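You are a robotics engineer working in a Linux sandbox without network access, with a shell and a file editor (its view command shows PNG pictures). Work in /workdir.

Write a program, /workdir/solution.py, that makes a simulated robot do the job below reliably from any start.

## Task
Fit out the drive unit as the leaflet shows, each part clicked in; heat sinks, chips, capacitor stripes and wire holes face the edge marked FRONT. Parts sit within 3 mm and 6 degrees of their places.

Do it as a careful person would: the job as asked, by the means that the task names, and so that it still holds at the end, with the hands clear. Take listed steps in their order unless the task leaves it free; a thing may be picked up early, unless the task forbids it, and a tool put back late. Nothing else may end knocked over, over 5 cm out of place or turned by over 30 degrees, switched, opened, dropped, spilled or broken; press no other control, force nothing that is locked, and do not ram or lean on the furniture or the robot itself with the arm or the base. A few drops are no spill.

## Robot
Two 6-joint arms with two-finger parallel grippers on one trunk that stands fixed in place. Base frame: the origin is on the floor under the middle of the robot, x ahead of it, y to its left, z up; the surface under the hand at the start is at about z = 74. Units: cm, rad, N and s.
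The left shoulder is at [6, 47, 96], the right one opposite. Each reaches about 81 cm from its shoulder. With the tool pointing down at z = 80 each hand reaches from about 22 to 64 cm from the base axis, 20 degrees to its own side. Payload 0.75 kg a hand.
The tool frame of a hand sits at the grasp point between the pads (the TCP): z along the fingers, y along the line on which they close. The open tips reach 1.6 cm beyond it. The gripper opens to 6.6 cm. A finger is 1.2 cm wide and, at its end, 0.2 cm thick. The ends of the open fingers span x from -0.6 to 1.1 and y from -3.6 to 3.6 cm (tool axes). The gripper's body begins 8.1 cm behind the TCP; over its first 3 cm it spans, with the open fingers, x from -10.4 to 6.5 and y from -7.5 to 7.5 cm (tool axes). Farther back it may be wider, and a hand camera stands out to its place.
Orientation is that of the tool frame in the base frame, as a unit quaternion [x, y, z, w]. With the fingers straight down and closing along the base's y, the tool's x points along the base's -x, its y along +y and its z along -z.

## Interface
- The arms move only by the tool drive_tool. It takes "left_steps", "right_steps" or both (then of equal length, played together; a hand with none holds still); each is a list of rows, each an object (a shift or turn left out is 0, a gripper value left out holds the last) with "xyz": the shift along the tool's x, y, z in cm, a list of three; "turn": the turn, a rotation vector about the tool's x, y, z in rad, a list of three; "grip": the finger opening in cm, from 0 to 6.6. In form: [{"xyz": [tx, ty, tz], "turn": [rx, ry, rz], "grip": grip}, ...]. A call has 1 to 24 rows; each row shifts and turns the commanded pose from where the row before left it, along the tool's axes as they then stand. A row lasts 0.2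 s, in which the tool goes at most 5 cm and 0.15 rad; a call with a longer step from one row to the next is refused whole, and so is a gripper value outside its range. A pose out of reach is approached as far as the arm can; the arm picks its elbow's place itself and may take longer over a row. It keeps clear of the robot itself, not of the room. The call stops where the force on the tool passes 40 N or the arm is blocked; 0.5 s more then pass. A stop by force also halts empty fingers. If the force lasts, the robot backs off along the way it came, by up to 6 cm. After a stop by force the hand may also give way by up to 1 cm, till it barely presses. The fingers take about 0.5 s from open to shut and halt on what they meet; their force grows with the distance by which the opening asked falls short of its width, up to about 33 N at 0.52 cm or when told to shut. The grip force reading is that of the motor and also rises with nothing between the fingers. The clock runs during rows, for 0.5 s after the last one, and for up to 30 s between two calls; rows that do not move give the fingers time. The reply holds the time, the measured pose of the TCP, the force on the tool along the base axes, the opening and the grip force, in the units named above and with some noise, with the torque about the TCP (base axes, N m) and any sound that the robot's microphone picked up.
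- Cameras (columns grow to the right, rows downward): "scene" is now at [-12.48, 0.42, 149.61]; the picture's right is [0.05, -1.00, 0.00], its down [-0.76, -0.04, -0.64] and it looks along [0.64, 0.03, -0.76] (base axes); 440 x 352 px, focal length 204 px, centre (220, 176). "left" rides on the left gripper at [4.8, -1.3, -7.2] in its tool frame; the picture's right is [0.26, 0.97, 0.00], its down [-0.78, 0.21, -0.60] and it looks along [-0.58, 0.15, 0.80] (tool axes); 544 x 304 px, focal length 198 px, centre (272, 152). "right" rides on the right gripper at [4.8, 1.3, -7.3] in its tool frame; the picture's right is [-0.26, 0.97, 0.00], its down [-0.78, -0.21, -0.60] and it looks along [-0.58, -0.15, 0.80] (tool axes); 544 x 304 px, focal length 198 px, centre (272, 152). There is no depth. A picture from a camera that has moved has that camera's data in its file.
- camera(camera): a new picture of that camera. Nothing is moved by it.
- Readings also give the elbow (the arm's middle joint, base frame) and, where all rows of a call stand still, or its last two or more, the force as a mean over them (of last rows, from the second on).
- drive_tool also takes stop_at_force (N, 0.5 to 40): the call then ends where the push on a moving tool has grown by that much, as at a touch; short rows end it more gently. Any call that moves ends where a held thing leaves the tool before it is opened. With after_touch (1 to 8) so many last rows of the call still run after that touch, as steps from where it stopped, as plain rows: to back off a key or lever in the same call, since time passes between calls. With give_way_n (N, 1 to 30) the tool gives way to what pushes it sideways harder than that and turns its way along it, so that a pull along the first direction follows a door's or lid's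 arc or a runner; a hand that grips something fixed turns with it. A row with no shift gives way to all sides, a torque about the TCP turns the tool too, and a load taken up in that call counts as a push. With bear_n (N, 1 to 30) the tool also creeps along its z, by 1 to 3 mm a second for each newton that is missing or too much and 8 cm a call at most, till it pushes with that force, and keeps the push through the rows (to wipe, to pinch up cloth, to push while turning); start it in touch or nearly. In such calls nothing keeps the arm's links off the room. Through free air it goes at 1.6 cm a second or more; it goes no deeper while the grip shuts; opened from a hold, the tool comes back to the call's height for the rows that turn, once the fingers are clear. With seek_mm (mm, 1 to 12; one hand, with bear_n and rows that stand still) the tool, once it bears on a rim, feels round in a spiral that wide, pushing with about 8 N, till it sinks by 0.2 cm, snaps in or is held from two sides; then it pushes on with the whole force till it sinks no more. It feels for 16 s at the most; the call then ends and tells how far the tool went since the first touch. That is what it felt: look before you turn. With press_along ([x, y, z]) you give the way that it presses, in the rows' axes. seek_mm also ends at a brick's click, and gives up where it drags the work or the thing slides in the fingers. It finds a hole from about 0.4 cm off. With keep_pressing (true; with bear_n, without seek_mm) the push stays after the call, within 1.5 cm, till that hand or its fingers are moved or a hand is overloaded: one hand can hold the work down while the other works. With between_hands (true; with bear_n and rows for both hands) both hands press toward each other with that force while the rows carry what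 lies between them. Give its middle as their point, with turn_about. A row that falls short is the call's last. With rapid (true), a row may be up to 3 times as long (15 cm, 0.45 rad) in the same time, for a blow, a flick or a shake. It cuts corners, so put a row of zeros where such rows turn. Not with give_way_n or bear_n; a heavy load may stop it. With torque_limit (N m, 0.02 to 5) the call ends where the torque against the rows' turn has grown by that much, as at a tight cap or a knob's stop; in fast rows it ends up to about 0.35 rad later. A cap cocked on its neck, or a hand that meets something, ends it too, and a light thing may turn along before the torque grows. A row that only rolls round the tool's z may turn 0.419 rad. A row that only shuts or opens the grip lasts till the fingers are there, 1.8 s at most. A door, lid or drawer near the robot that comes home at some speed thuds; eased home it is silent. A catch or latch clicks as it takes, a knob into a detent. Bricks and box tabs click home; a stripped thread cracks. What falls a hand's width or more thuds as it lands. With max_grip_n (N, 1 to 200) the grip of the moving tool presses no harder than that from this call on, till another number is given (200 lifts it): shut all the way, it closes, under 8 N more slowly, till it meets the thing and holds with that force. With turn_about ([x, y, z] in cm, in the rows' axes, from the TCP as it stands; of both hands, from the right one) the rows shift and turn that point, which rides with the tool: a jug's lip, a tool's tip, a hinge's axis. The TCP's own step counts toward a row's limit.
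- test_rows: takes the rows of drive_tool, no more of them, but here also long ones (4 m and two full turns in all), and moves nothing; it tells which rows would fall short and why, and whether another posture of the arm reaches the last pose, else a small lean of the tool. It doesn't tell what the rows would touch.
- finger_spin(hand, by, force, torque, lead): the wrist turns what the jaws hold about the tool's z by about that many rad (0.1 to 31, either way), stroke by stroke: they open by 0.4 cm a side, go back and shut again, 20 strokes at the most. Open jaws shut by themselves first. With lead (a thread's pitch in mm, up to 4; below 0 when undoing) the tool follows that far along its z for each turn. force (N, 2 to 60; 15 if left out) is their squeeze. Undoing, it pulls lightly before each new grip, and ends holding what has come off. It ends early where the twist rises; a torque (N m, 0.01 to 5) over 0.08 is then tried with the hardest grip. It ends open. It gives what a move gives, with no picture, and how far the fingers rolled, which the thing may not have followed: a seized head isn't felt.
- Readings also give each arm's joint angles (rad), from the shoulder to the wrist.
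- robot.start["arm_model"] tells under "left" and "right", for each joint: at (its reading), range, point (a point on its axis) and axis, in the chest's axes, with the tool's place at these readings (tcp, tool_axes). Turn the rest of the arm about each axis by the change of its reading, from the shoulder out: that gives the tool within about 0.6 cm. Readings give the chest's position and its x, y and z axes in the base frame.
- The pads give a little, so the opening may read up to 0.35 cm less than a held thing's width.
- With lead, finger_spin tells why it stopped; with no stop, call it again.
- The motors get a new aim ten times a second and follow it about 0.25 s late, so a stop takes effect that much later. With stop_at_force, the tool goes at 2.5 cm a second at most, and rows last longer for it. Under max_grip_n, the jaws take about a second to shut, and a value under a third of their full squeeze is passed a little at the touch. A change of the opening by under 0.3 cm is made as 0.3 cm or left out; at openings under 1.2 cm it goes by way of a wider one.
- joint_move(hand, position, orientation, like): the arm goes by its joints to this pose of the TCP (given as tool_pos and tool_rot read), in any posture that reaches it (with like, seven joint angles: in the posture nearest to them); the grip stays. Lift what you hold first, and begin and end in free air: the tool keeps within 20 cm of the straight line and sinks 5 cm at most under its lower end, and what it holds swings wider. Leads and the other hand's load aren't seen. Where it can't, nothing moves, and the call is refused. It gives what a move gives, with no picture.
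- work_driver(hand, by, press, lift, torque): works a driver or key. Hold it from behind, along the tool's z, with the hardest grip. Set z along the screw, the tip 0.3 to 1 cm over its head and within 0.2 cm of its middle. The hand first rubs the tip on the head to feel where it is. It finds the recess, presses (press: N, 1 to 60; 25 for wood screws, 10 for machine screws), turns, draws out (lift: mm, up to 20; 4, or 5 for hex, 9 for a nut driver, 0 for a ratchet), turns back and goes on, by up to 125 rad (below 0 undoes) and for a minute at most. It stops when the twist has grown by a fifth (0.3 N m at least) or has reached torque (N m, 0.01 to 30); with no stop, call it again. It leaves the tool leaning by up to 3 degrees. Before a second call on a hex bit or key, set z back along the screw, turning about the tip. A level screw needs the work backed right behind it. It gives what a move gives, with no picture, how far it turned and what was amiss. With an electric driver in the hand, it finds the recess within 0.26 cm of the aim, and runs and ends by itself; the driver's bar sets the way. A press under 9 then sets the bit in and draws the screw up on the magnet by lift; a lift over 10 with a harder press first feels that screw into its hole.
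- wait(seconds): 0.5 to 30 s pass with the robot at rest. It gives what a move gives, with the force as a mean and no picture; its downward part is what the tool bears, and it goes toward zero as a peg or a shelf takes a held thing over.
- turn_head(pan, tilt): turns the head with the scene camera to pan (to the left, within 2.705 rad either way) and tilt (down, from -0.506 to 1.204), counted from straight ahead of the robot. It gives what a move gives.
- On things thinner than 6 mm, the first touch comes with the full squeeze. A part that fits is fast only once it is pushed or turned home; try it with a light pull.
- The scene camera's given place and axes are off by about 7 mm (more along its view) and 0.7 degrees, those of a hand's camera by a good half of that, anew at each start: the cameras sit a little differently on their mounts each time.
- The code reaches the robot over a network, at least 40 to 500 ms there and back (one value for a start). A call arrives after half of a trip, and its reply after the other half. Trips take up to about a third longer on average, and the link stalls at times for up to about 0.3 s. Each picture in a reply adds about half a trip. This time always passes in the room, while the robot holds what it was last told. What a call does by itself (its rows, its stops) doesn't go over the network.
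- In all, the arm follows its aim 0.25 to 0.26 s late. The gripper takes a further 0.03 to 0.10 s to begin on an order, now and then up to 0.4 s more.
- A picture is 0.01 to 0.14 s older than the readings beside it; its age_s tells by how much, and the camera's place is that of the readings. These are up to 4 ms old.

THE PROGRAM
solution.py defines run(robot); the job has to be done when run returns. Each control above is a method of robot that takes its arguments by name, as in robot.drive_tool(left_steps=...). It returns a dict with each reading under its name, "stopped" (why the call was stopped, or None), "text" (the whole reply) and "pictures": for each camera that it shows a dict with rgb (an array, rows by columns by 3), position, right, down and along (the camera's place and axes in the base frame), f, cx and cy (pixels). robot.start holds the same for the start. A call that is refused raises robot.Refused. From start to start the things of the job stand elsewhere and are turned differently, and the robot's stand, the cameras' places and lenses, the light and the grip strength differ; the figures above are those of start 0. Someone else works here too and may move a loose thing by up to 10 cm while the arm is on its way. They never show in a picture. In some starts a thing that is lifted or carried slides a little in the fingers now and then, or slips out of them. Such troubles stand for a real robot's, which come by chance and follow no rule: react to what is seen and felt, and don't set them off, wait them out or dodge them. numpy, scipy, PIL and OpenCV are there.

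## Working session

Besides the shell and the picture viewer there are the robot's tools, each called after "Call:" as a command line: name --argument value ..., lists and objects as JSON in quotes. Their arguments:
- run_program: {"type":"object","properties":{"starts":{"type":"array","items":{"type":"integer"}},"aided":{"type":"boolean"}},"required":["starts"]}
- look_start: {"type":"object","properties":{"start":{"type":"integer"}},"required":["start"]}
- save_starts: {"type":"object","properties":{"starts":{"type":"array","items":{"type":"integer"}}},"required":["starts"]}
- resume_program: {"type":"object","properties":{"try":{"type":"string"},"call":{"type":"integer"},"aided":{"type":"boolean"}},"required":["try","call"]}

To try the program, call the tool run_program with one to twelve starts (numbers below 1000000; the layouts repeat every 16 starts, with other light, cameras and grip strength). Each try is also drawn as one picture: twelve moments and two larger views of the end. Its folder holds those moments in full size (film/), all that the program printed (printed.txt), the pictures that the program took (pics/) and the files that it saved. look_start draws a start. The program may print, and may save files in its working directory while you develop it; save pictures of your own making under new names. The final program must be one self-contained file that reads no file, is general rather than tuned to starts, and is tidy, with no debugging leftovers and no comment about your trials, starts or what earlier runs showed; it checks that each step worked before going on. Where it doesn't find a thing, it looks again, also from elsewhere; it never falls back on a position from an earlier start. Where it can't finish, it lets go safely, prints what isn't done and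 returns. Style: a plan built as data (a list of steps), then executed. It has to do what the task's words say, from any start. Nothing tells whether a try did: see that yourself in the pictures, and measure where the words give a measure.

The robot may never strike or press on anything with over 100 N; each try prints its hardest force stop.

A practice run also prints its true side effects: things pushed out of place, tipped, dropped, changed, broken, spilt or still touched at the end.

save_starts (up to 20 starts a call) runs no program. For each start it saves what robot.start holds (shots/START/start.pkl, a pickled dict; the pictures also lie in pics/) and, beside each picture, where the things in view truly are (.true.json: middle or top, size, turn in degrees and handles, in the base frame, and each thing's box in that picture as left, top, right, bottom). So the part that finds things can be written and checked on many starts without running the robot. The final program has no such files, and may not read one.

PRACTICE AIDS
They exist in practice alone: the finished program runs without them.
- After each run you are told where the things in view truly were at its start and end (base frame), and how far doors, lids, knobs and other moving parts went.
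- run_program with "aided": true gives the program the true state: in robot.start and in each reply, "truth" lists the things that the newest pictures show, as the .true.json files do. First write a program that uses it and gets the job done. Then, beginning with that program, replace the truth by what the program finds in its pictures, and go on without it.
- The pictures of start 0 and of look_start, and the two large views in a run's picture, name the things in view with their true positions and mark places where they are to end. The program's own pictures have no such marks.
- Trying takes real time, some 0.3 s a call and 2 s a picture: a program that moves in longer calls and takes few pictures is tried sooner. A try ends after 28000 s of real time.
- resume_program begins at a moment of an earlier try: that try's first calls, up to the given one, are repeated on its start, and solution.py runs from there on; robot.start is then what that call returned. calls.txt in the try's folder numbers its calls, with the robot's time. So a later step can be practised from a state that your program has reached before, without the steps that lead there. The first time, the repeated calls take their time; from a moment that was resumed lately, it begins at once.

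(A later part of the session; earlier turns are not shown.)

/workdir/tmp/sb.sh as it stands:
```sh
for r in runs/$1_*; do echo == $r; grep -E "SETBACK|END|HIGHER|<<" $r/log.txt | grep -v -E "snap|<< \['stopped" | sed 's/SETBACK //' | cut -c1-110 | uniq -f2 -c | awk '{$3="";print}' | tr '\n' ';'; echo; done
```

Call:
run_program --starts '[76,77,78,79,80,81,82,83,84,85,86,89]' --aided true

```text
start 76: the program ran to its end; ended at 1212 s after 737 calls; force stops 0; side effects: none; picture: runs/027_start76/film.png
truly, at the start (base frame, cm): drive unit middle [44.1, -5.0, 76.0], turned -90.0 degrees; power card middle [52.5, 32.0, 77.0], turned -90.0 degrees; power card middle [52.5, 25.0, 77.0], turned -90.0 degrees; power card middle [52.5, 18.0, 77.0], turned -90.0 degrees; control card middle [47.0, 22.0, 77.0], turned -90.0 degrees; relay middle [46.8, 39.1, 75.4], turned -159.0 degrees; relay middle [30.9, 26.2, 75.8], turned 123.0 degrees; relay middle [57.8, -1.2, 75.8], turned 21.0 degrees; capacitor middle [34.8, -25.4, 76.0], turned 11.0 degrees; capacitor middle [43.6, -35.6, 76.0], turned -5.0 degrees; choke middle [63.3, -28.0, 75.2], turned 24.0 degrees; choke middle [56.6, -35.6, 75.2], turned -25.0 degrees; blue fuse middle [64.8, 41.5, 74.4], turned -19.0 degrees; red fuse middle [60.1, 33.0, 74.4], turned 24.0 degrees; yellow fuse middle [29.8, 8.4, 74.4], turned 159.0 degrees; three-way terminal block middle [62.7, -36.3, 75.3], turned 101.0 degrees
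truly, at the end (base frame, cm): drive unit middle [44.0, -5.0, 76.0], turned -90.0 degrees; power card middle [50.6, -8.1, 79.3], turned -89.0 degrees; power card middle [50.6, -1.6, 79.2], turned -89.0 degrees; power card middle [50.6, 5.0, 79.3], turned -90.0 degrees; control card middle [50.9, -15.1, 79.3], turned -91.0 degrees; relay middle [46.1, 1.2, 78.5], turned 89.0 degrees; relay middle [46.0, 6.0, 78.4], turned -90.0 degrees; relay middle [46.0, -3.6, 78.4], turned -89.0 degrees; capacitor middle [46.2, -9.5, 78.7], turned -89.0 degrees; capacitor middle [46.2, -15.3, 78.7], turned -89.0 degrees; choke middle [41.4, -15.3, 77.9], turned 1.0 degrees; choke middle [41.4, -9.5, 77.9], turned 0.0 degrees; blue fuse middle [41.3, 6.0, 78.3], turned 89.0 degrees; red fuse middle [41.3, 1.2, 78.3], turned -90.0 degrees; yellow fuse middle [41.3, -3.6, 78.3], turned 89.0 degrees; three-way terminal block middle [36.6, 5.8, 78.0], turned -90.0 degrees
All parts are clicked in.

start 77: the program ran to its end; ended at 1195 s after 793 calls; force stops 0; side effects: none; picture: runs/027_start77/film.png
truly, at the start (base frame, cm): drive unit middle [50.9, -1.0, 76.0], turned -88.0 degrees; power card middle [57.5, 37.0, 77.0], turned -90.0 degrees; power card middle [57.5, 30.0, 77.0], turned -90.0 degrees; power card middle [57.5, 23.0, 77.0], turned -90.0 degrees; control card middle [52.0, 27.0, 77.0], turned -90.0 degrees; relay middle [64.5, 39.3, 75.8], turned -55.0 degrees; relay middle [45.0, 15.4, 75.4], turned 149.0 degrees; relay middle [35.9, 12.4, 75.8], turned -170.0 degrees; capacitor middle [51.7, -19.5, 76.0], turned 113.0 degrees; capacitor middle [56.3, -29.2, 76.0], turned -40.0 degrees; choke middle [38.6, -19.2, 75.2], turned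 109.0 degrees; choke middle [47.2, -26.3, 75.2], turned -67.0 degrees; blue fuse middle [32.2, 44.3, 74.4], turned 154.0 degrees; red fuse middle [34.9, 30.0, 74.4], turned -175.0 degrees; yellow fuse middle [30.5, 22.9, 74.4], turned 41.0 degrees; five-way terminal block middle [33.5, -5.2, 75.3], turned -68.0 degrees
truly, at the end (base frame, cm): drive unit middle [50.9, -1.0, 76.0], turned -87.0 degrees; power card middle [57.2, 2.7, 79.2], turned -87.0 degrees; power card middle [56.9, 9.3, 79.3], turned -87.0 degrees; power card middle [57.5, -4.0, 79.3], turned -88.0 degrees; control card middle [58.2, -10.9, 79.3], turned -88.0 degrees; relay middle [52.6, 5.2, 78.5], turned -88.0 degrees; relay middle [52.8, 0.5, 78.5], turned -88.0 degrees; relay middle [52.4, 10.1, 78.4], turned 93.0 degrees; capacitor middle [53.3, -5.4, 78.7], turned -87.0 degrees; choke middle [48.7, -11.4, 77.9], turned 2.0 degrees; choke middle [48.5, -5.6, 77.9], turned 2.0 degrees; blue fuse middle [47.7, 9.8, 78.3], turned 92.0 degrees; red fuse middle [47.9, 5.0, 78.3], turned 91.0 degrees; three-way terminal block middle [43.0, 9.4, 78.0], turned -88.0 degrees; five-way terminal block middle [43.3, 2.6, 78.0], turned -87.0 degrees; two-way terminal block middle [43.6, -3.9, 78.0], turned -87.0 degrees
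All parts are clicked in.

start 78: the program ran to its end; ended at 1271 s after 786 calls; force stops 0; side effects: none; picture: runs/027_start78/film.png
truly, at the start (base frame, cm): drive unit middle [49.7, -3.5, 76.0], turned -85.0 degrees; power card middle [57.5, 32.0, 77.0], turned -90.0 degrees; power card middle [57.5, 25.0, 77.0], turned -90.0 degrees; power card middle [57.5, 18.0, 77.0], turned -90.0 degrees; control card middle [52.0, 22.0, 77.0], turned -90.0 degrees; relay middle [34.2, 40.0, 75.8], turned 95.0 degrees; relay middle [68.1, 25.2, 75.8], turned -105.0 degrees; relay middle [36.3, 21.6, 75.8], turned -141.0 degrees; capacitor middle [46.0, -23.9, 76.0], turned 159.0 degrees; capacitor middle [58.8, -28.9, 76.0], turned -45.0 degrees; choke middle [65.3, -16.0, 75.2], turned 138.0 degrees; choke middle [42.0, -36.3, 75.2], turned -21.0 degrees; blue fuse middle [42.9, 42.6, 74.4], turned -117.0 degrees; red fuse middle [66.0, 31.8, 74.4], turned -6.0 degrees; yellow fuse middle [49.1, 34.7, 75.7], turned 4.0 degrees; three-way terminal block middle [53.9, -39.2, 75.3], turned 24.0 degrees
truly, at the end (base frame, cm): drive unit middle [49.7, -3.5, 76.0], turned -85.0 degrees; power card middle [55.2, 7.0, 79.3], turned -84.0 degrees; power card middle [56.5, -6.1, 79.3], turned -85.0 degrees; power card middle [55.8, 0.5, 79.3], turned -84.0 degrees; control card middle [57.4, -12.9, 79.3], turned -85.0 degrees; relay middle [50.6, 7.6, 78.4], turned -84.0 degrees; relay middle [51.1, 2.9, 78.4], turned -86.0 degrees; relay middle [51.5, -1.9, 78.4], turned -85.0 degrees; capacitor middle [52.8, -13.5, 78.7], turned -84.0 degrees; capacitor middle [52.3, -7.8, 78.7], turned -85.0 degrees; choke middle [48.0, -14.0,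 77.9], turned 97.0 degrees; choke middle [47.5, -8.2, 77.9], turned -175.0 degrees; blue fuse middle [45.9, 7.2, 78.3], turned 94.0 degrees; red fuse middle [46.4, 2.4, 78.3], turned 97.0 degrees; three-way terminal block middle [41.3, 6.6, 78.0], turned -86.0 degrees; five-way terminal block middle [41.9, -0.2, 78.0], turned -85.0 degrees
All parts are clicked in.

start 79: the program ran to its end; ended at 1371 s after 890 calls; force stops 0; side effects: none; picture: runs/027_start79/film.png
truly, at the start (base frame, cm): drive unit middle [39.1, -5.0, 76.0], turned -90.0 degrees; power card middle [47.5, 32.0, 77.0], turned -90.0 degrees; power card middle [47.5, 25.0, 77.0], turned -90.0 degrees; power card middle [47.5, 18.0, 77.0], turned -90.0 degrees; control card middle [42.0, 22.0, 77.0], turned -90.0 degrees; relay middle [53.9, 11.1, 75.8], turned -36.0 degrees; relay middle [45.4, 45.5, 75.8], turned -34.0 degrees; relay middle [27.5, 12.3, 75.8], turned -136.0 degrees; capacitor middle [53.8, -21.7, 76.0], turned 103.0 degrees; capacitor middle [29.7, -34.7, 76.0], turned -83.0 degrees; choke middle [41.2, -49.5, 75.2], turned -139.0 degrees; choke middle [55.9, -30.9, 75.2], turned -18.0 degrees; blue fuse middle [55.0, 6.0, 74.4], turned 94.0 degrees; red fuse middle [47.2, 38.2, 74.7], turned 71.0 degrees; yellow fuse middle [25.7, 0.7, 74.4], turned -142.0 degrees; five-way terminal block middle [56.2, -13.7, 75.3], turned -62.0 degrees
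truly, at the end (base frame, cm): drive unit middle [39.0, -5.0, 76.0], turned -90.0 degrees; power card middle [45.5, 5.1, 79.3], turned -90.0 degrees; power card middle [45.5, -8.1, 79.3], turned -89.0 degrees; power card middle [45.5, -1.5, 79.3], turned -89.0 degrees; control card middle [45.9, -15.0, 79.2], turned -91.0 degrees; relay middle [41.0, -3.6, 78.4], turned -89.0 degrees; relay middle [41.0, 6.0, 78.5], turned 90.0 degrees; relay middle [41.0, 1.3, 78.5], turned -90.0 degrees; capacitor middle [41.2, -9.5, 78.7], turned -90.0 degrees; capacitor middle [41.2, -15.3, 78.7], turned -89.0 degrees; choke middle [36.4, -9.5, 77.9], turned 90.0 degrees; choke middle [36.4, -15.3, 77.9], turned -180.0 degrees; blue fuse middle [36.3, 6.0, 78.3], turned 89.0 degrees; red fuse middle [36.3, 1.2, 78.3], turned -90.0 degrees; three-way terminal block middle [31.6, 5.8, 78.0], turned -90.0 degrees; five-way terminal block middle [31.6, -1.0, 78.0], turned -89.0 degrees
All parts are clicked in.

start 80: the program ran to its end; ended at 1537 s after 941 calls; force stops 0; side effects: none; picture: runs/027_start80/film.png
truly, at the start (base frame, cm): drive unit middle [45.5, -5.2, 76.0], turned 83.0 degrees; power card middle [47.5, 32.0, 77.0], turned -90.0 degrees; power card middle [47.5, 25.0, 77.0], turned -90.0 degrees; power card middle [47.5, 18.0, 77.0], turned -90.0 degrees; control card middle [42.0, 22.0, 77.0], turned -90.0 degrees; relay middle [60.1, 22.6, 75.8], turned -44.0 degrees; relay middle [46.0, 44.2, 75.8], turned 81.0 degrees; capacitor middle [43.1, -25.4, 76.0], turned 152.0 degrees; capacitor middle [31.8, -43.5, 76.0], turned 93.0 degrees; choke middle [39.8, -44.5, 75.2], turned 73.0 degrees; choke middle [47.1, -43.6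, 75.2], turned 61.0 degrees; blue fuse middle [24.3, 34.8, 74.4], turned -80.0 degrees; red fuse middle [38.7, 35.4, 75.7], turned 0.0 degrees; yellow fuse middle [60.5, 38.0, 74.4], turned -38.0 degrees; three-way terminal block middle [30.9, -14.5, 75.3], turned -171.0 degrees; five-way terminal block middle [61.1, -36.0, 75.3], turned 155.0 degrees
truly, at the end (base frame, cm): drive unit middle [45.5, -5.2, 76.0], turned 84.0 degrees; power card middle [38.7, -7.8, 79.3], turned 84.0 degrees; power card middle [38.0, -14.4, 79.2], turned 84.0 degrees; power card middle [39.5, -1.3, 79.2], turned 84.0 degrees; control card middle [39.9, 5.6, 79.2], turned 83.0 degrees; relay middle [43.4, -6.4, 78.4], turned 83.0 degrees; relay middle [42.9, -11.2, 78.4], turned -96.0 degrees; relay middle [42.3, -15.9, 78.4], turned 84.0 degrees; capacitor middle [43.9, -0.5, 78.7], turned 84.0 degrees; capacitor middle [44.5, 5.3, 78.7], turned 84.0 degrees; choke middle [48.6, -1.0, 77.9], turned -97.0 degrees; choke middle [49.3, 4.7, 77.9], turned 84.0 degrees; blue fuse middle [47.0, -16.5, 78.3], turned 84.0 degrees; red fuse middle [47.5, -11.7, 78.3], turned 84.0 degrees; yellow fuse middle [48.1, -6.9, 78.3], turned -96.0 degrees; three-way terminal block middle [51.7, -16.8, 78.0], turned 84.0 degrees
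All parts are clicked in.

start 81: the program ran to its end; ended at 1433 s after 986 calls; force stops 0; side effects: none; picture: runs/027_start81/film.png
truly, at the start (base frame, cm): drive unit middle [43.0, -2.7, 76.0], turned 3.0 degrees; power card middle [47.5, 32.0, 77.0], turned -90.0 degrees; power card middle [47.5, 25.0, 77.0], turned -90.0 degrees; power card middle [47.5, 18.0, 77.0], turned -90.0 degrees; control card middle [42.0, 22.0, 77.0], turned -90.0 degrees; relay middle [57.1, 20.9, 75.8], turned 76.0 degrees; relay middle [24.1, -2.4, 75.8], turned -76.0 degrees; relay middle [60.4, 16.2, 75.8], turned -83.0 degrees; capacitor middle [54.9, -20.5, 76.0], turned -159.0 degrees; capacitor middle [54.9, -30.5, 76.0], turned 100.0 degrees; choke middle [27.9, -17.0, 75.2], turned 44.0 degrees; choke middle [27.6, -33.1, 75.2], turned 169.0 degrees; blue fuse middle [53.2, 15.5, 74.4], turned 99.0 degrees; red fuse middle [24.0, 42.8, 74.4], turned -87.0 degrees; yellow fuse middle [40.5, 12.5, 74.5], turned 2.0 degrees; three-way terminal block middle [32.7, -32.1, 75.3], turned -137.0 degrees
truly, at the end (base frame, cm): drive unit middle [42.9, -2.7, 76.0], turned 3.0 degrees; power card middle [32.6, 3.3, 79.3], turned 3.0 degrees; power card middle [39.2, 3.6, 79.2], turned 3.0 degrees; relay middle [31.8, -1.3, 78.4], turned 3.0 degrees; relay middle [36.6, -1.0, 78.4], turned -177.0 degrees; relay middle [41.4, -0.8, 78.5], turned -177.0 degrees; capacitor middle [53.1, 0.0, 78.7], turned 4.0 degrees; capacitor middle [47.3, -0.3, 78.7], turned 2.0 degrees; choke middle [53.3, -4.8, 77.9], turned -87.0 degrees; choke middle [47.5, -5.1, 77.9], turned 2.0 degrees; blue fuse middle [32.0, -6.0, 78.3], turned 3.0 degrees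; red fuse middle [36.9, -5.7, 78.3], turned 3.0 degrees; yellow fuse middle [41.6, -5.5, 78.3], turned 3.0 degrees; three-way terminal block middle [32.5, -10.6, 78.0], turned 3.0 degrees; five-way terminal block middle [39.3, -10.3, 78.0], turned 3.0 degrees; four-way terminal block middle [52.3, -9.7, 78.0], turned 3.0 degrees
All parts are clicked in.

start 82: the program ran to its end; ended at 1249 s after 858 calls; force stops 0; side effects: none; picture: runs/027_start82/film.png
truly, at the start (base frame, cm): drive unit middle [49.1, -5.0, 76.0], turned -90.0 degrees; power card middle [57.5, 32.0, 77.0], turned -90.0 degrees; power card middle [57.5, 25.0, 77.0], turned -90.0 degrees; power card middle [57.5, 18.0, 77.0], turned -90.0 degrees; control card middle [52.0, 22.0, 77.0], turned -90.0 degrees; relay middle [71.4, 17.4, 75.8], turned 91.0 degrees; relay middle [76.5, 28.6, 75.8], turned -70.0 degrees; relay middle [35.8, 14.5, 74.9], turned -175.0 degrees; capacitor middle [59.3, -22.5, 76.0], turned -161.0 degrees; capacitor middle [49.0, -23.9, 76.0], turned -56.0 degrees; choke middle [48.0, -38.2, 75.2], turned -149.0 degrees; choke middle [58.4, -36.5, 75.2], turned -146.0 degrees; blue fuse middle [31.8, 30.7, 74.4], turned 59.0 degrees; red fuse middle [29.7, 3.4, 74.4], turned 102.0 degrees; yellow fuse middle [48.3, 43.0, 74.4], turned -34.0 degrees; three-way terminal block middle [64.0, -19.4, 75.3], turned -162.0 degrees
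truly, at the end (base frame, cm): drive unit middle [49.0, -5.0, 76.0], turned -90.0 degrees; power card middle [55.5, 5.0, 79.3], turned -89.0 degrees; power card middle [55.5, -1.6, 79.2], turned -89.0 degrees; power card middle [55.5, -8.2, 79.3], turned -91.0 degrees; control card middle [55.9, -15.1, 79.3], turned -90.0 degrees; relay middle [51.0, 1.2, 78.4], turned 90.0 degrees; relay middle [51.0, -3.6, 78.4], turned 90.0 degrees; relay middle [51.0, 6.0, 78.4], turned -89.0 degrees; capacitor middle [51.2, -15.3, 78.7], turned -90.0 degrees; capacitor middle [51.2, -9.5, 78.7], turned -89.0 degrees; choke middle [46.4, -9.5, 77.9], turned 90.0 degrees; choke middle [46.4, -15.3, 77.9], turned 90.0 degrees; blue fuse middle [46.3, 6.0, 78.3], turned 89.0 degrees; red fuse middle [46.3, 1.2, 78.3], turned 91.0 degrees; yellow fuse middle [46.3, -3.6, 78.3], turned 89.0 degrees; five-way terminal block middle [41.6, -1.0, 78.0], turned -89.0 degrees
All parts are clicked in.

start 83: the program ran to its end; ended at 1370 s after 966 calls; force stops 0; side effects: none; picture: runs/027_start83/film.png
truly, at the start (base frame, cm): drive unit middle [48.0, 2.0, 76.0], turned -4.0 degrees; power card middle [57.5, 32.0, 77.0], turned -90.0 degrees; power card middle [57.5, 25.0, 77.0], turned -90.0 degrees; power card middle [57.5, 18.0, 77.0], turned -90.0 degrees; control card middle [52.0, 22.0, 77.0], turned -90.0 degrees; relay middle [67.4, 38.8, 75.8], turned -154.0 degrees; relay middle [55.6, 38.8, 74.9], turned 141.0 degrees; relay middle [48.8, -12.2, 75.8], turned 28.0 degrees; capacitor middle [48.5, -21.7, 76.0], turned -79.0 degrees; capacitor middle [64.8, -28.2, 76.0], turned -121.0 degrees; choke middle [38.2, -33.0, 75.2], turned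 -49.0 degrees; choke middle [48.5, -35.3, 75.2], turned 28.0 degrees; blue fuse middle [32.0, 21.7, 74.4], turned 124.0 degrees; red fuse middle [62.4, 20.5, 74.4], turned -142.0 degrees; yellow fuse middle [74.9, 31.4, 74.4], turned -31.0 degrees; three-way terminal block middle [54.0, -18.1, 75.3], turned 42.0 degrees
truly, at the end (base frame, cm): drive unit middle [47.9, 1.9, 76.0], turned -4.0 degrees; power card middle [45.0, 8.6, 79.3], turned -4.0 degrees; power card middle [38.4, 9.1, 79.2], turned -4.0 degrees; power card middle [51.6, 8.2, 79.2], turned -4.0 degrees; relay middle [41.9, 4.3, 78.5], turned 177.0 degrees; relay middle [46.7, 4.0, 78.5], turned -4.0 degrees; relay middle [37.1, 4.6, 78.4], turned 176.0 degrees; capacitor middle [52.6, 3.8, 78.7], turned -2.0 degrees; capacitor middle [58.4, 3.4, 78.7], turned -5.0 degrees; choke middle [52.3, -1.0, 77.9], turned 87.0 degrees; choke middle [58.0, -1.4, 77.9], turned 176.0 degrees; blue fuse middle [36.8, 0.0, 78.3], turned -4.0 degrees; red fuse middle [41.5, -0.4, 78.3], turned -3.0 degrees; yellow fuse middle [46.4, -0.7, 78.3], turned -2.0 degrees; three-way terminal block middle [36.7, -4.7, 78.0], turned -4.0 degrees; five-way terminal block middle [43.5, -5.2, 78.0], turned -4.0 degrees
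All parts are clicked in.

start 84: the program ran to its end; ended at 2119 s after 1287 calls; force stops 0; side effects: none; picture: runs/027_start84/film.png
truly, at the start (base frame, cm): drive unit middle [47.6, -7.6, 76.0], turned -87.0 degrees; power card middle [57.5, 32.0, 77.0], turned -90.0 degrees; power card middle [57.5, 25.0, 77.0], turned -90.0 degrees; power card middle [57.5, 18.0, 77.0], turned -90.0 degrees; control card middle [52.0, 22.0, 77.0], turned -90.0 degrees; relay middle [33.4, 18.2, 75.8], turned 2.0 degrees; relay middle [45.9, 44.1, 75.8], turned 42.0 degrees; relay middle [65.0, 22.3, 75.8], turned -167.0 degrees; capacitor middle [51.8, -30.8, 76.0], turned 36.0 degrees; capacitor middle [57.2, -27.1, 76.0], turned -85.0 degrees; choke middle [62.2, -12.8, 75.2], turned -85.0 degrees; choke middle [61.9, -44.2, 75.2], turned 144.0 degrees; blue fuse middle [32.2, -1.6, 74.4], turned 109.0 degrees; red fuse middle [54.7, 11.7, 74.7], turned 65.0 degrees; three-way terminal block middle [71.6, -27.9, 75.3], turned -156.0 degrees; five-way terminal block middle [40.6, -34.4, 75.3], turned -46.0 degrees
truly, at the end (base frame, cm): drive unit middle [47.6, -7.6, 76.0], turned -87.0 degrees; power card middle [53.9, -3.8, 79.3], turned -86.0 degrees; power card middle [54.2, -10.6, 79.3], turned -88.0 degrees; power card middle [53.6, 2.7, 79.3], turned -87.0 degrees; control card middle [54.9, -17.3, 79.2], turned -88.0 degrees; relay middle [49.3, -1.3, 78.4], turned 92.0 degrees; relay middle [49.0, 3.5, 78.5], turned -88.0 degrees; relay middle [49.5, -6.1, 78.4], turned -86.0 degrees; capacitor middle [50.0, -12.0, 78.7], turned -87.0 degrees; capacitor middle [50.2, -17.8, 78.7], turned -87.0 degrees; choke middle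 [65.5, -4.5, 75.2], turned -84.0 degrees; choke middle [45.2, -12.2, 77.9], turned 3.0 degrees; blue fuse middle [32.2, -1.6, 74.4], turned 109.0 degrees; red fuse middle [54.7, 11.7, 74.7], turned 65.0 degrees; three-way terminal block middle [71.6, -27.9, 75.3], turned -156.0 degrees; five-way terminal block middle [40.6, -34.4, 75.3], turned -46.0 degrees
Not clicked in: choke, blue fuse, red fuse, yellow fuse, 3-way terminal block, 5-way terminal block, 2-way terminal block, 4-way terminal block

start 85: the program ran to its end; ended at 1338 s after 852 calls; force stops 0; side effects: none; picture: runs/027_start85/film.png
truly, at the start (base frame, cm): drive unit middle [45.3, -4.8, 76.0], turned -90.0 degrees; power card middle [52.5, 32.0, 77.0], turned -90.0 degrees; power card middle [52.5, 25.0, 77.0], turned -90.0 degrees; power card middle [52.5, 18.0, 77.0], turned -90.0 degrees; control card middle [47.0, 22.0, 77.0], turned -90.0 degrees; relay middle [60.1, 12.5, 75.8], turned 99.0 degrees; relay middle [60.9, -8.3, 75.8], turned 100.0 degrees; relay middle [37.8, 11.4, 75.4], turned 1.0 degrees; capacitor middle [49.3, -25.3, 76.0], turned -153.0 degrees; capacitor middle [44.7, -44.5, 76.0], turned -95.0 degrees; choke middle [27.2, -6.1, 75.2], turned -158.0 degrees; choke middle [41.7, -27.4, 75.2], turned 94.0 degrees; blue fuse middle [58.8, 22.5, 74.4], turned -7.0 degrees; red fuse middle [49.1, 44.2, 74.4], turned -48.0 degrees; yellow fuse middle [66.4, 26.5, 74.4], turned -20.0 degrees; three-way terminal block middle [53.3, -32.9, 75.3], turned 142.0 degrees
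truly, at the end (base frame, cm): drive unit middle [45.3, -4.8, 76.0], turned -90.0 degrees; power card middle [51.8, -1.4, 79.3], turned -90.0 degrees; power card middle [51.8, 5.2, 79.3], turned -90.0 degrees; power card middle [51.7, -8.1, 79.3], turned -91.0 degrees; control card middle [52.0, -14.9, 79.2], turned -91.0 degrees; relay middle [47.3, 6.2, 78.4], turned 90.0 degrees; relay middle [47.3, 1.4, 78.4], turned 91.0 degrees; relay middle [47.3, -3.4, 78.4], turned 89.0 degrees; capacitor middle [47.4, -15.1, 78.7], turned -90.0 degrees; capacitor middle [47.4, -9.3, 78.7], turned -90.0 degrees; choke middle [42.6, -15.1, 77.9], turned 180.0 degrees; choke middle [42.6, -9.3, 77.9], turned 0.0 degrees; blue fuse middle [42.6, 6.2, 78.3], turned -91.0 degrees; red fuse middle [42.6, 1.4, 78.3], turned 88.0 degrees; yellow fuse middle [42.6, -3.4, 78.3], turned 88.0 degrees; three-way terminal block middle [37.9, 6.1, 78.0], turned -91.0 degrees
All parts are clicked in.

start 86: the program ran to its end; ended at 1563 s after 969 calls; force stops 0; side effects: none; picture: runs/027_start86/film.png
truly, at the start (base frame, cm): drive unit middle [50.8, -2.8, 76.0], turned -165.0 degrees; power card middle [57.5, 32.0, 77.0], turned -90.0 degrees; power card middle [57.5, 25.0, 77.0], turned -90.0 degrees; power card middle [57.5, 18.0, 77.0], turned -90.0 degrees; control card middle [52.0, 22.0, 77.0], turned -90.0 degrees; relay middle [36.3, 33.9, 75.8], turned -149.0 degrees; relay middle [51.3, 38.9, 74.9], turned -107.0 degrees; capacitor middle [56.2, -30.4, 76.0], turned -76.0 degrees; capacitor middle [48.0, -38.3, 76.0], turned -96.0 degrees; choke middle [38.1, -21.2, 75.2], turned 52.0 degrees; choke middle [71.7, -31.2, 75.2],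 turned -82.0 degrees; blue fuse middle [29.0, 19.6, 74.4], turned -156.0 degrees; red fuse middle [71.4, 25.2, 74.4], turned 84.0 degrees; yellow fuse middle [66.3, 16.1, 74.4], turned -75.0 degrees; three-way terminal block middle [40.0, -27.6, 75.3], turned -131.0 degrees; five-way terminal block middle [38.9, -33.0, 75.3], turned -129.0 degrees
truly, at the end (base frame, cm): drive unit middle [47.9, -0.9, 76.0], turned -166.0 degrees; power card middle [59.2, -4.9, 79.3], turned -165.0 degrees; power card middle [52.7, -6.5, 79.3], turned -166.0 degrees; power card middle [46.3, -8.0, 79.3], turned -166.0 degrees; control card middle [39.8, -10.0, 79.3], turned -166.0 degrees; relay middle [54.4, -1.4, 78.4], turned -166.0 degrees; relay middle [49.8, -2.5, 78.6], turned 14.0 degrees; capacitor middle [44.1, -4.2, 78.7], turned -166.0 degrees; capacitor middle [38.4, -5.5, 78.7], turned -167.0 degrees; choke middle [42.9, 0.5, 77.9], turned -166.0 degrees; choke middle [37.3, -0.9, 77.9], turned 14.0 degrees; yellow fuse middle [48.6, 2.0, 78.3], turned 15.0 degrees; five-way terminal block middle [50.0, 7.2, 78.0], turned -166.0 degrees; two-way terminal block middle [43.7, 5.6, 78.0], turned -166.0 degrees
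All parts are clicked in.

start 89: the program ran to its end; ended at 1327 s after 779 calls; force stops 0; side effects: none; picture: runs/027_start89/film.png
truly, at the start (base frame, cm): drive unit middle [54.0, 0.5, 76.0], turned -89.0 degrees; power card middle [52.5, 37.0, 77.0], turned -90.0 degrees; power card middle [52.5, 30.0, 77.0], turned -90.0 degrees; power card middle [52.5, 23.0, 77.0], turned -90.0 degrees; control card middle [47.0, 27.0, 77.0], turned -90.0 degrees; relay middle [68.8, 39.5, 75.8], turned 172.0 degrees; relay middle [35.8, 11.7, 75.8], turned -173.0 degrees; relay middle [43.6, 18.2, 76.2], turned 102.0 degrees; capacitor middle [34.3, -12.7, 76.0], turned -45.0 degrees; capacitor middle [56.7, -18.5, 76.0], turned -69.0 degrees; choke middle [57.4, -23.4, 75.2], turned 2.0 degrees; choke middle [26.9, -3.5, 75.2], turned -1.0 degrees; blue fuse middle [26.9, 10.2, 74.4], turned 130.0 degrees; red fuse middle [57.1, 24.9, 75.6], turned 0.0 degrees; yellow fuse middle [34.7, 2.4, 74.4], turned 129.0 degrees; three-way terminal block middle [29.9, -39.0, 75.3], turned -114.0 degrees
truly, at the end (base frame, cm): drive unit middle [50.7, -0.4, 76.0], turned -90.0 degrees; power card middle [57.2, 3.0, 79.3], turned -89.0 degrees; power card middle [57.3, -3.6, 79.3], turned -91.0 degrees; power card middle [57.2, 9.6, 79.3], turned -90.0 degrees; control card middle [57.6, -10.6, 79.3], turned -90.0 degrees; relay middle [52.7, 1.0, 78.4], turned 91.0 degrees; relay middle [52.7, 10.6, 78.4], turned -90.0 degrees; relay middle [52.7, 5.8, 78.4], turned 90.0 degrees; capacitor middle [53.0, -4.9, 78.7], turned -90.0 degrees; capacitor middle [53.0, -10.7, 78.7], turned -90.0 degrees; choke middle [48.2, -10.7, 77.9],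 turned -90.0 degrees; choke middle [48.2, -4.9, 77.9], turned -180.0 degrees; red fuse middle [48.0, 5.8, 78.3], turned -90.0 degrees; yellow fuse middle [48.0, 1.0, 78.3], turned 90.0 degrees; three-way terminal block middle [43.3, 10.3, 78.0], turned -90.0 degrees; five-way terminal block middle [43.3, 3.5, 78.0], turned -90.0 degrees
All parts are clicked in.
```

```bash
cd /workdir; sh tmp/sb.sh 027 | cut -c1-900; grep -E "SEEN relay" runs/027_start86/log.txt | sed -E 's/ +/ /g' | cut -c1-170
```

```text
== runs/027_start76
1 196  HIGHER 0.0 -1.86;1 737  END [] cpu 75.74;
== runs/027_start77
1 210  HIGHER 0.0 -1.56;1 263  the relay may have slid;1 714  the 2-way terminal block may have slid;1 793  END [] cpu 78.27;
== runs/027_start78
1 198  HIGHER 0.0 -1.59;1 225  the relay may have slid;1 786  END [] cpu 100.51;
== runs/027_start79
1 236  HIGHER 0.0 -1.74;1 400  the capacitor did not click in;1 733  the fingers missed the 3-way terminal block;1 737  the 3-way terminal block is not where it was;1 890  END [] cpu 99.01;
== runs/027_start80
2 416  the capacitor did not click in;1 910  the 4-way terminal block may have slid;1 941  END [] cpu 98.67;
== runs/027_start81
1 151  the control card may have slid;6 378  the capacitor did not click in;1 986  END [] cpu 103.64;
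== runs/027_start82
1 212  HIGHER 0.0 -1.68;1 357  the relay did not click in;1 391  the relay may have slid;1 800  the 2-way terminal block may have slid;1 858  END [] cpu 94.16;
== runs/027_start83
3 419  the capacitor did not click in;1 966  END [] cpu 116.52;
== runs/027_start84
1 213  HIGHER 0.0 -1.43;1 311  the relay did not click in;2 345  the relay may have slid;1 566  the choke is not where it was;9 570  no grip leads from the choke to its socket;1 1287  END ['choke', 'blue fuse', 'red fuse', 'yellow fuse', '3-way terminal block', '5-way terminal block';
== runs/027_start85
1 231  HIGHER 0.0 -1.53;1 689  the 3-way terminal block is not where it was;1 781  the 2-way terminal block may have slid;1 852  END [] cpu 114.69;
== runs/027_start86
1 227  the control card may have slid;1 266  the relay may have slid;1 878  the 2-way terminal block may have slid;1 969  END [] cpu 106.27;
== runs/027_start89
1 222  HIGHER 0.0 -1.73;1 644  no grip leads from the 5-way terminal block to its socket;1 706  the 2-way terminal block may have slid;1 779  END [] cpu 77.55;
317 560 SEEN relay True [-0.03 -0.04 0.14 -0.53 0.34 0.76] lean 36.83 [('true', array([-0.01, -0.07, 0. ]), 0.0, 1)]
373 643 SEEN relay True [0.04 0.12 0.16 0.35 0.06 0.73] lean 38.34 [('true', array([ 0.01, -0.14, 0. ]), 0.0, 1)]
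444 765 SEEN relay True [0.01 0. 0.2 0.09 0.01 0.17] lean 14.51 [('true', array([-0.06, -0.19, 0.2 ]), 0.0, 1)]
```

```bash
cd /workdir && wc -l src/* && ls tmp | head -100 && cat tmp/mk.sh tmp/sb.sh tmp/lg.sh
```

```text
   105 src/a_geom.py
    76 src/b_shapes.py
   190 src/b_things.py
   239 src/c_vision.py
   136 src/d_arm.py
   210 src/e_room.py
   222 src/e_scan.py
   232 src/f_body.py
   347 src/g_eyes.py
   279 src/h_plan.py
   376 src/i_work.py
  2412 total
BP.json
D.npy
FP.json
PP.json
a.png
a1.py
a2.py
a3.py
a4.py
a5.py
a6.py
a7.py
a8.py
b.png
b1.py
b2.py
b3.py
b4.py
b5.py
b6.py
b7.py
b8.py
base.py
bundle.py
c.png
c1.py
c10.py
c11.py
c12.py
c13.py
c14.py
c2.py
c3.py
c4.py
c5.py
c6.py
c7.py
c8.py
c9.py
caps.pkl
chokes.pkl
ck.py
cols.pkl
crops.py
d1.py
d2.py
d3.py
d4.py
d5.py
d6.py
dev.py
dm.py
ds.py
e1.py
e2.py
e3.py
e4.py
e5.py
e6.py
e7.py
e8.py
e9.py
exp1.py
exp2.py
exp3.py
exp4.py
f1.py
f2.py
f3.py
f4.py
f5.py
f6.py
f7.py
f8.py
f9.py
feas_block.pkl
feas_fuse.pkl
feas_relay.pkl
fitboard.py
fitboard2.py
fitfinger.py
fitparts.py
fz.py
g1.py
g2.py
g3.py
g4.py
h1.py
h2.py
hl.py
holds_015.pkl
kin.py
kin2.py
kin3.py
lay.py
lens.py
lg.sh
lib.py
m.png
mk.sh
cd /workdir; cat src/[a-y]_*.py tmp/dev.py "$@" > solution.py; python3 -m py_compile solution.py
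for r in runs/$1_*; do echo == $r; grep -E "SETBACK|END|HIGHER|<<" $r/log.txt | grep -v -E "snap|<< \['stopped" | sed 's/SETBACK //' | cut -c1-110 | uniq -f2 -c | awk '{$3="";print}' | tr '\n' ';'; echo; done
# usage: lg.sh run from to [exclude regex]
awk -v a=$2 -v b=$3 '$1>=a && $1<=b' /workdir/runs/$1/log.txt | grep -vE "${4:-settle|gone \[\]}" | sed -E 's/ +/ /g; s/\[ /[/g; s/array//g; s/np.float[0-9]+//g' | cut -c1-220
```

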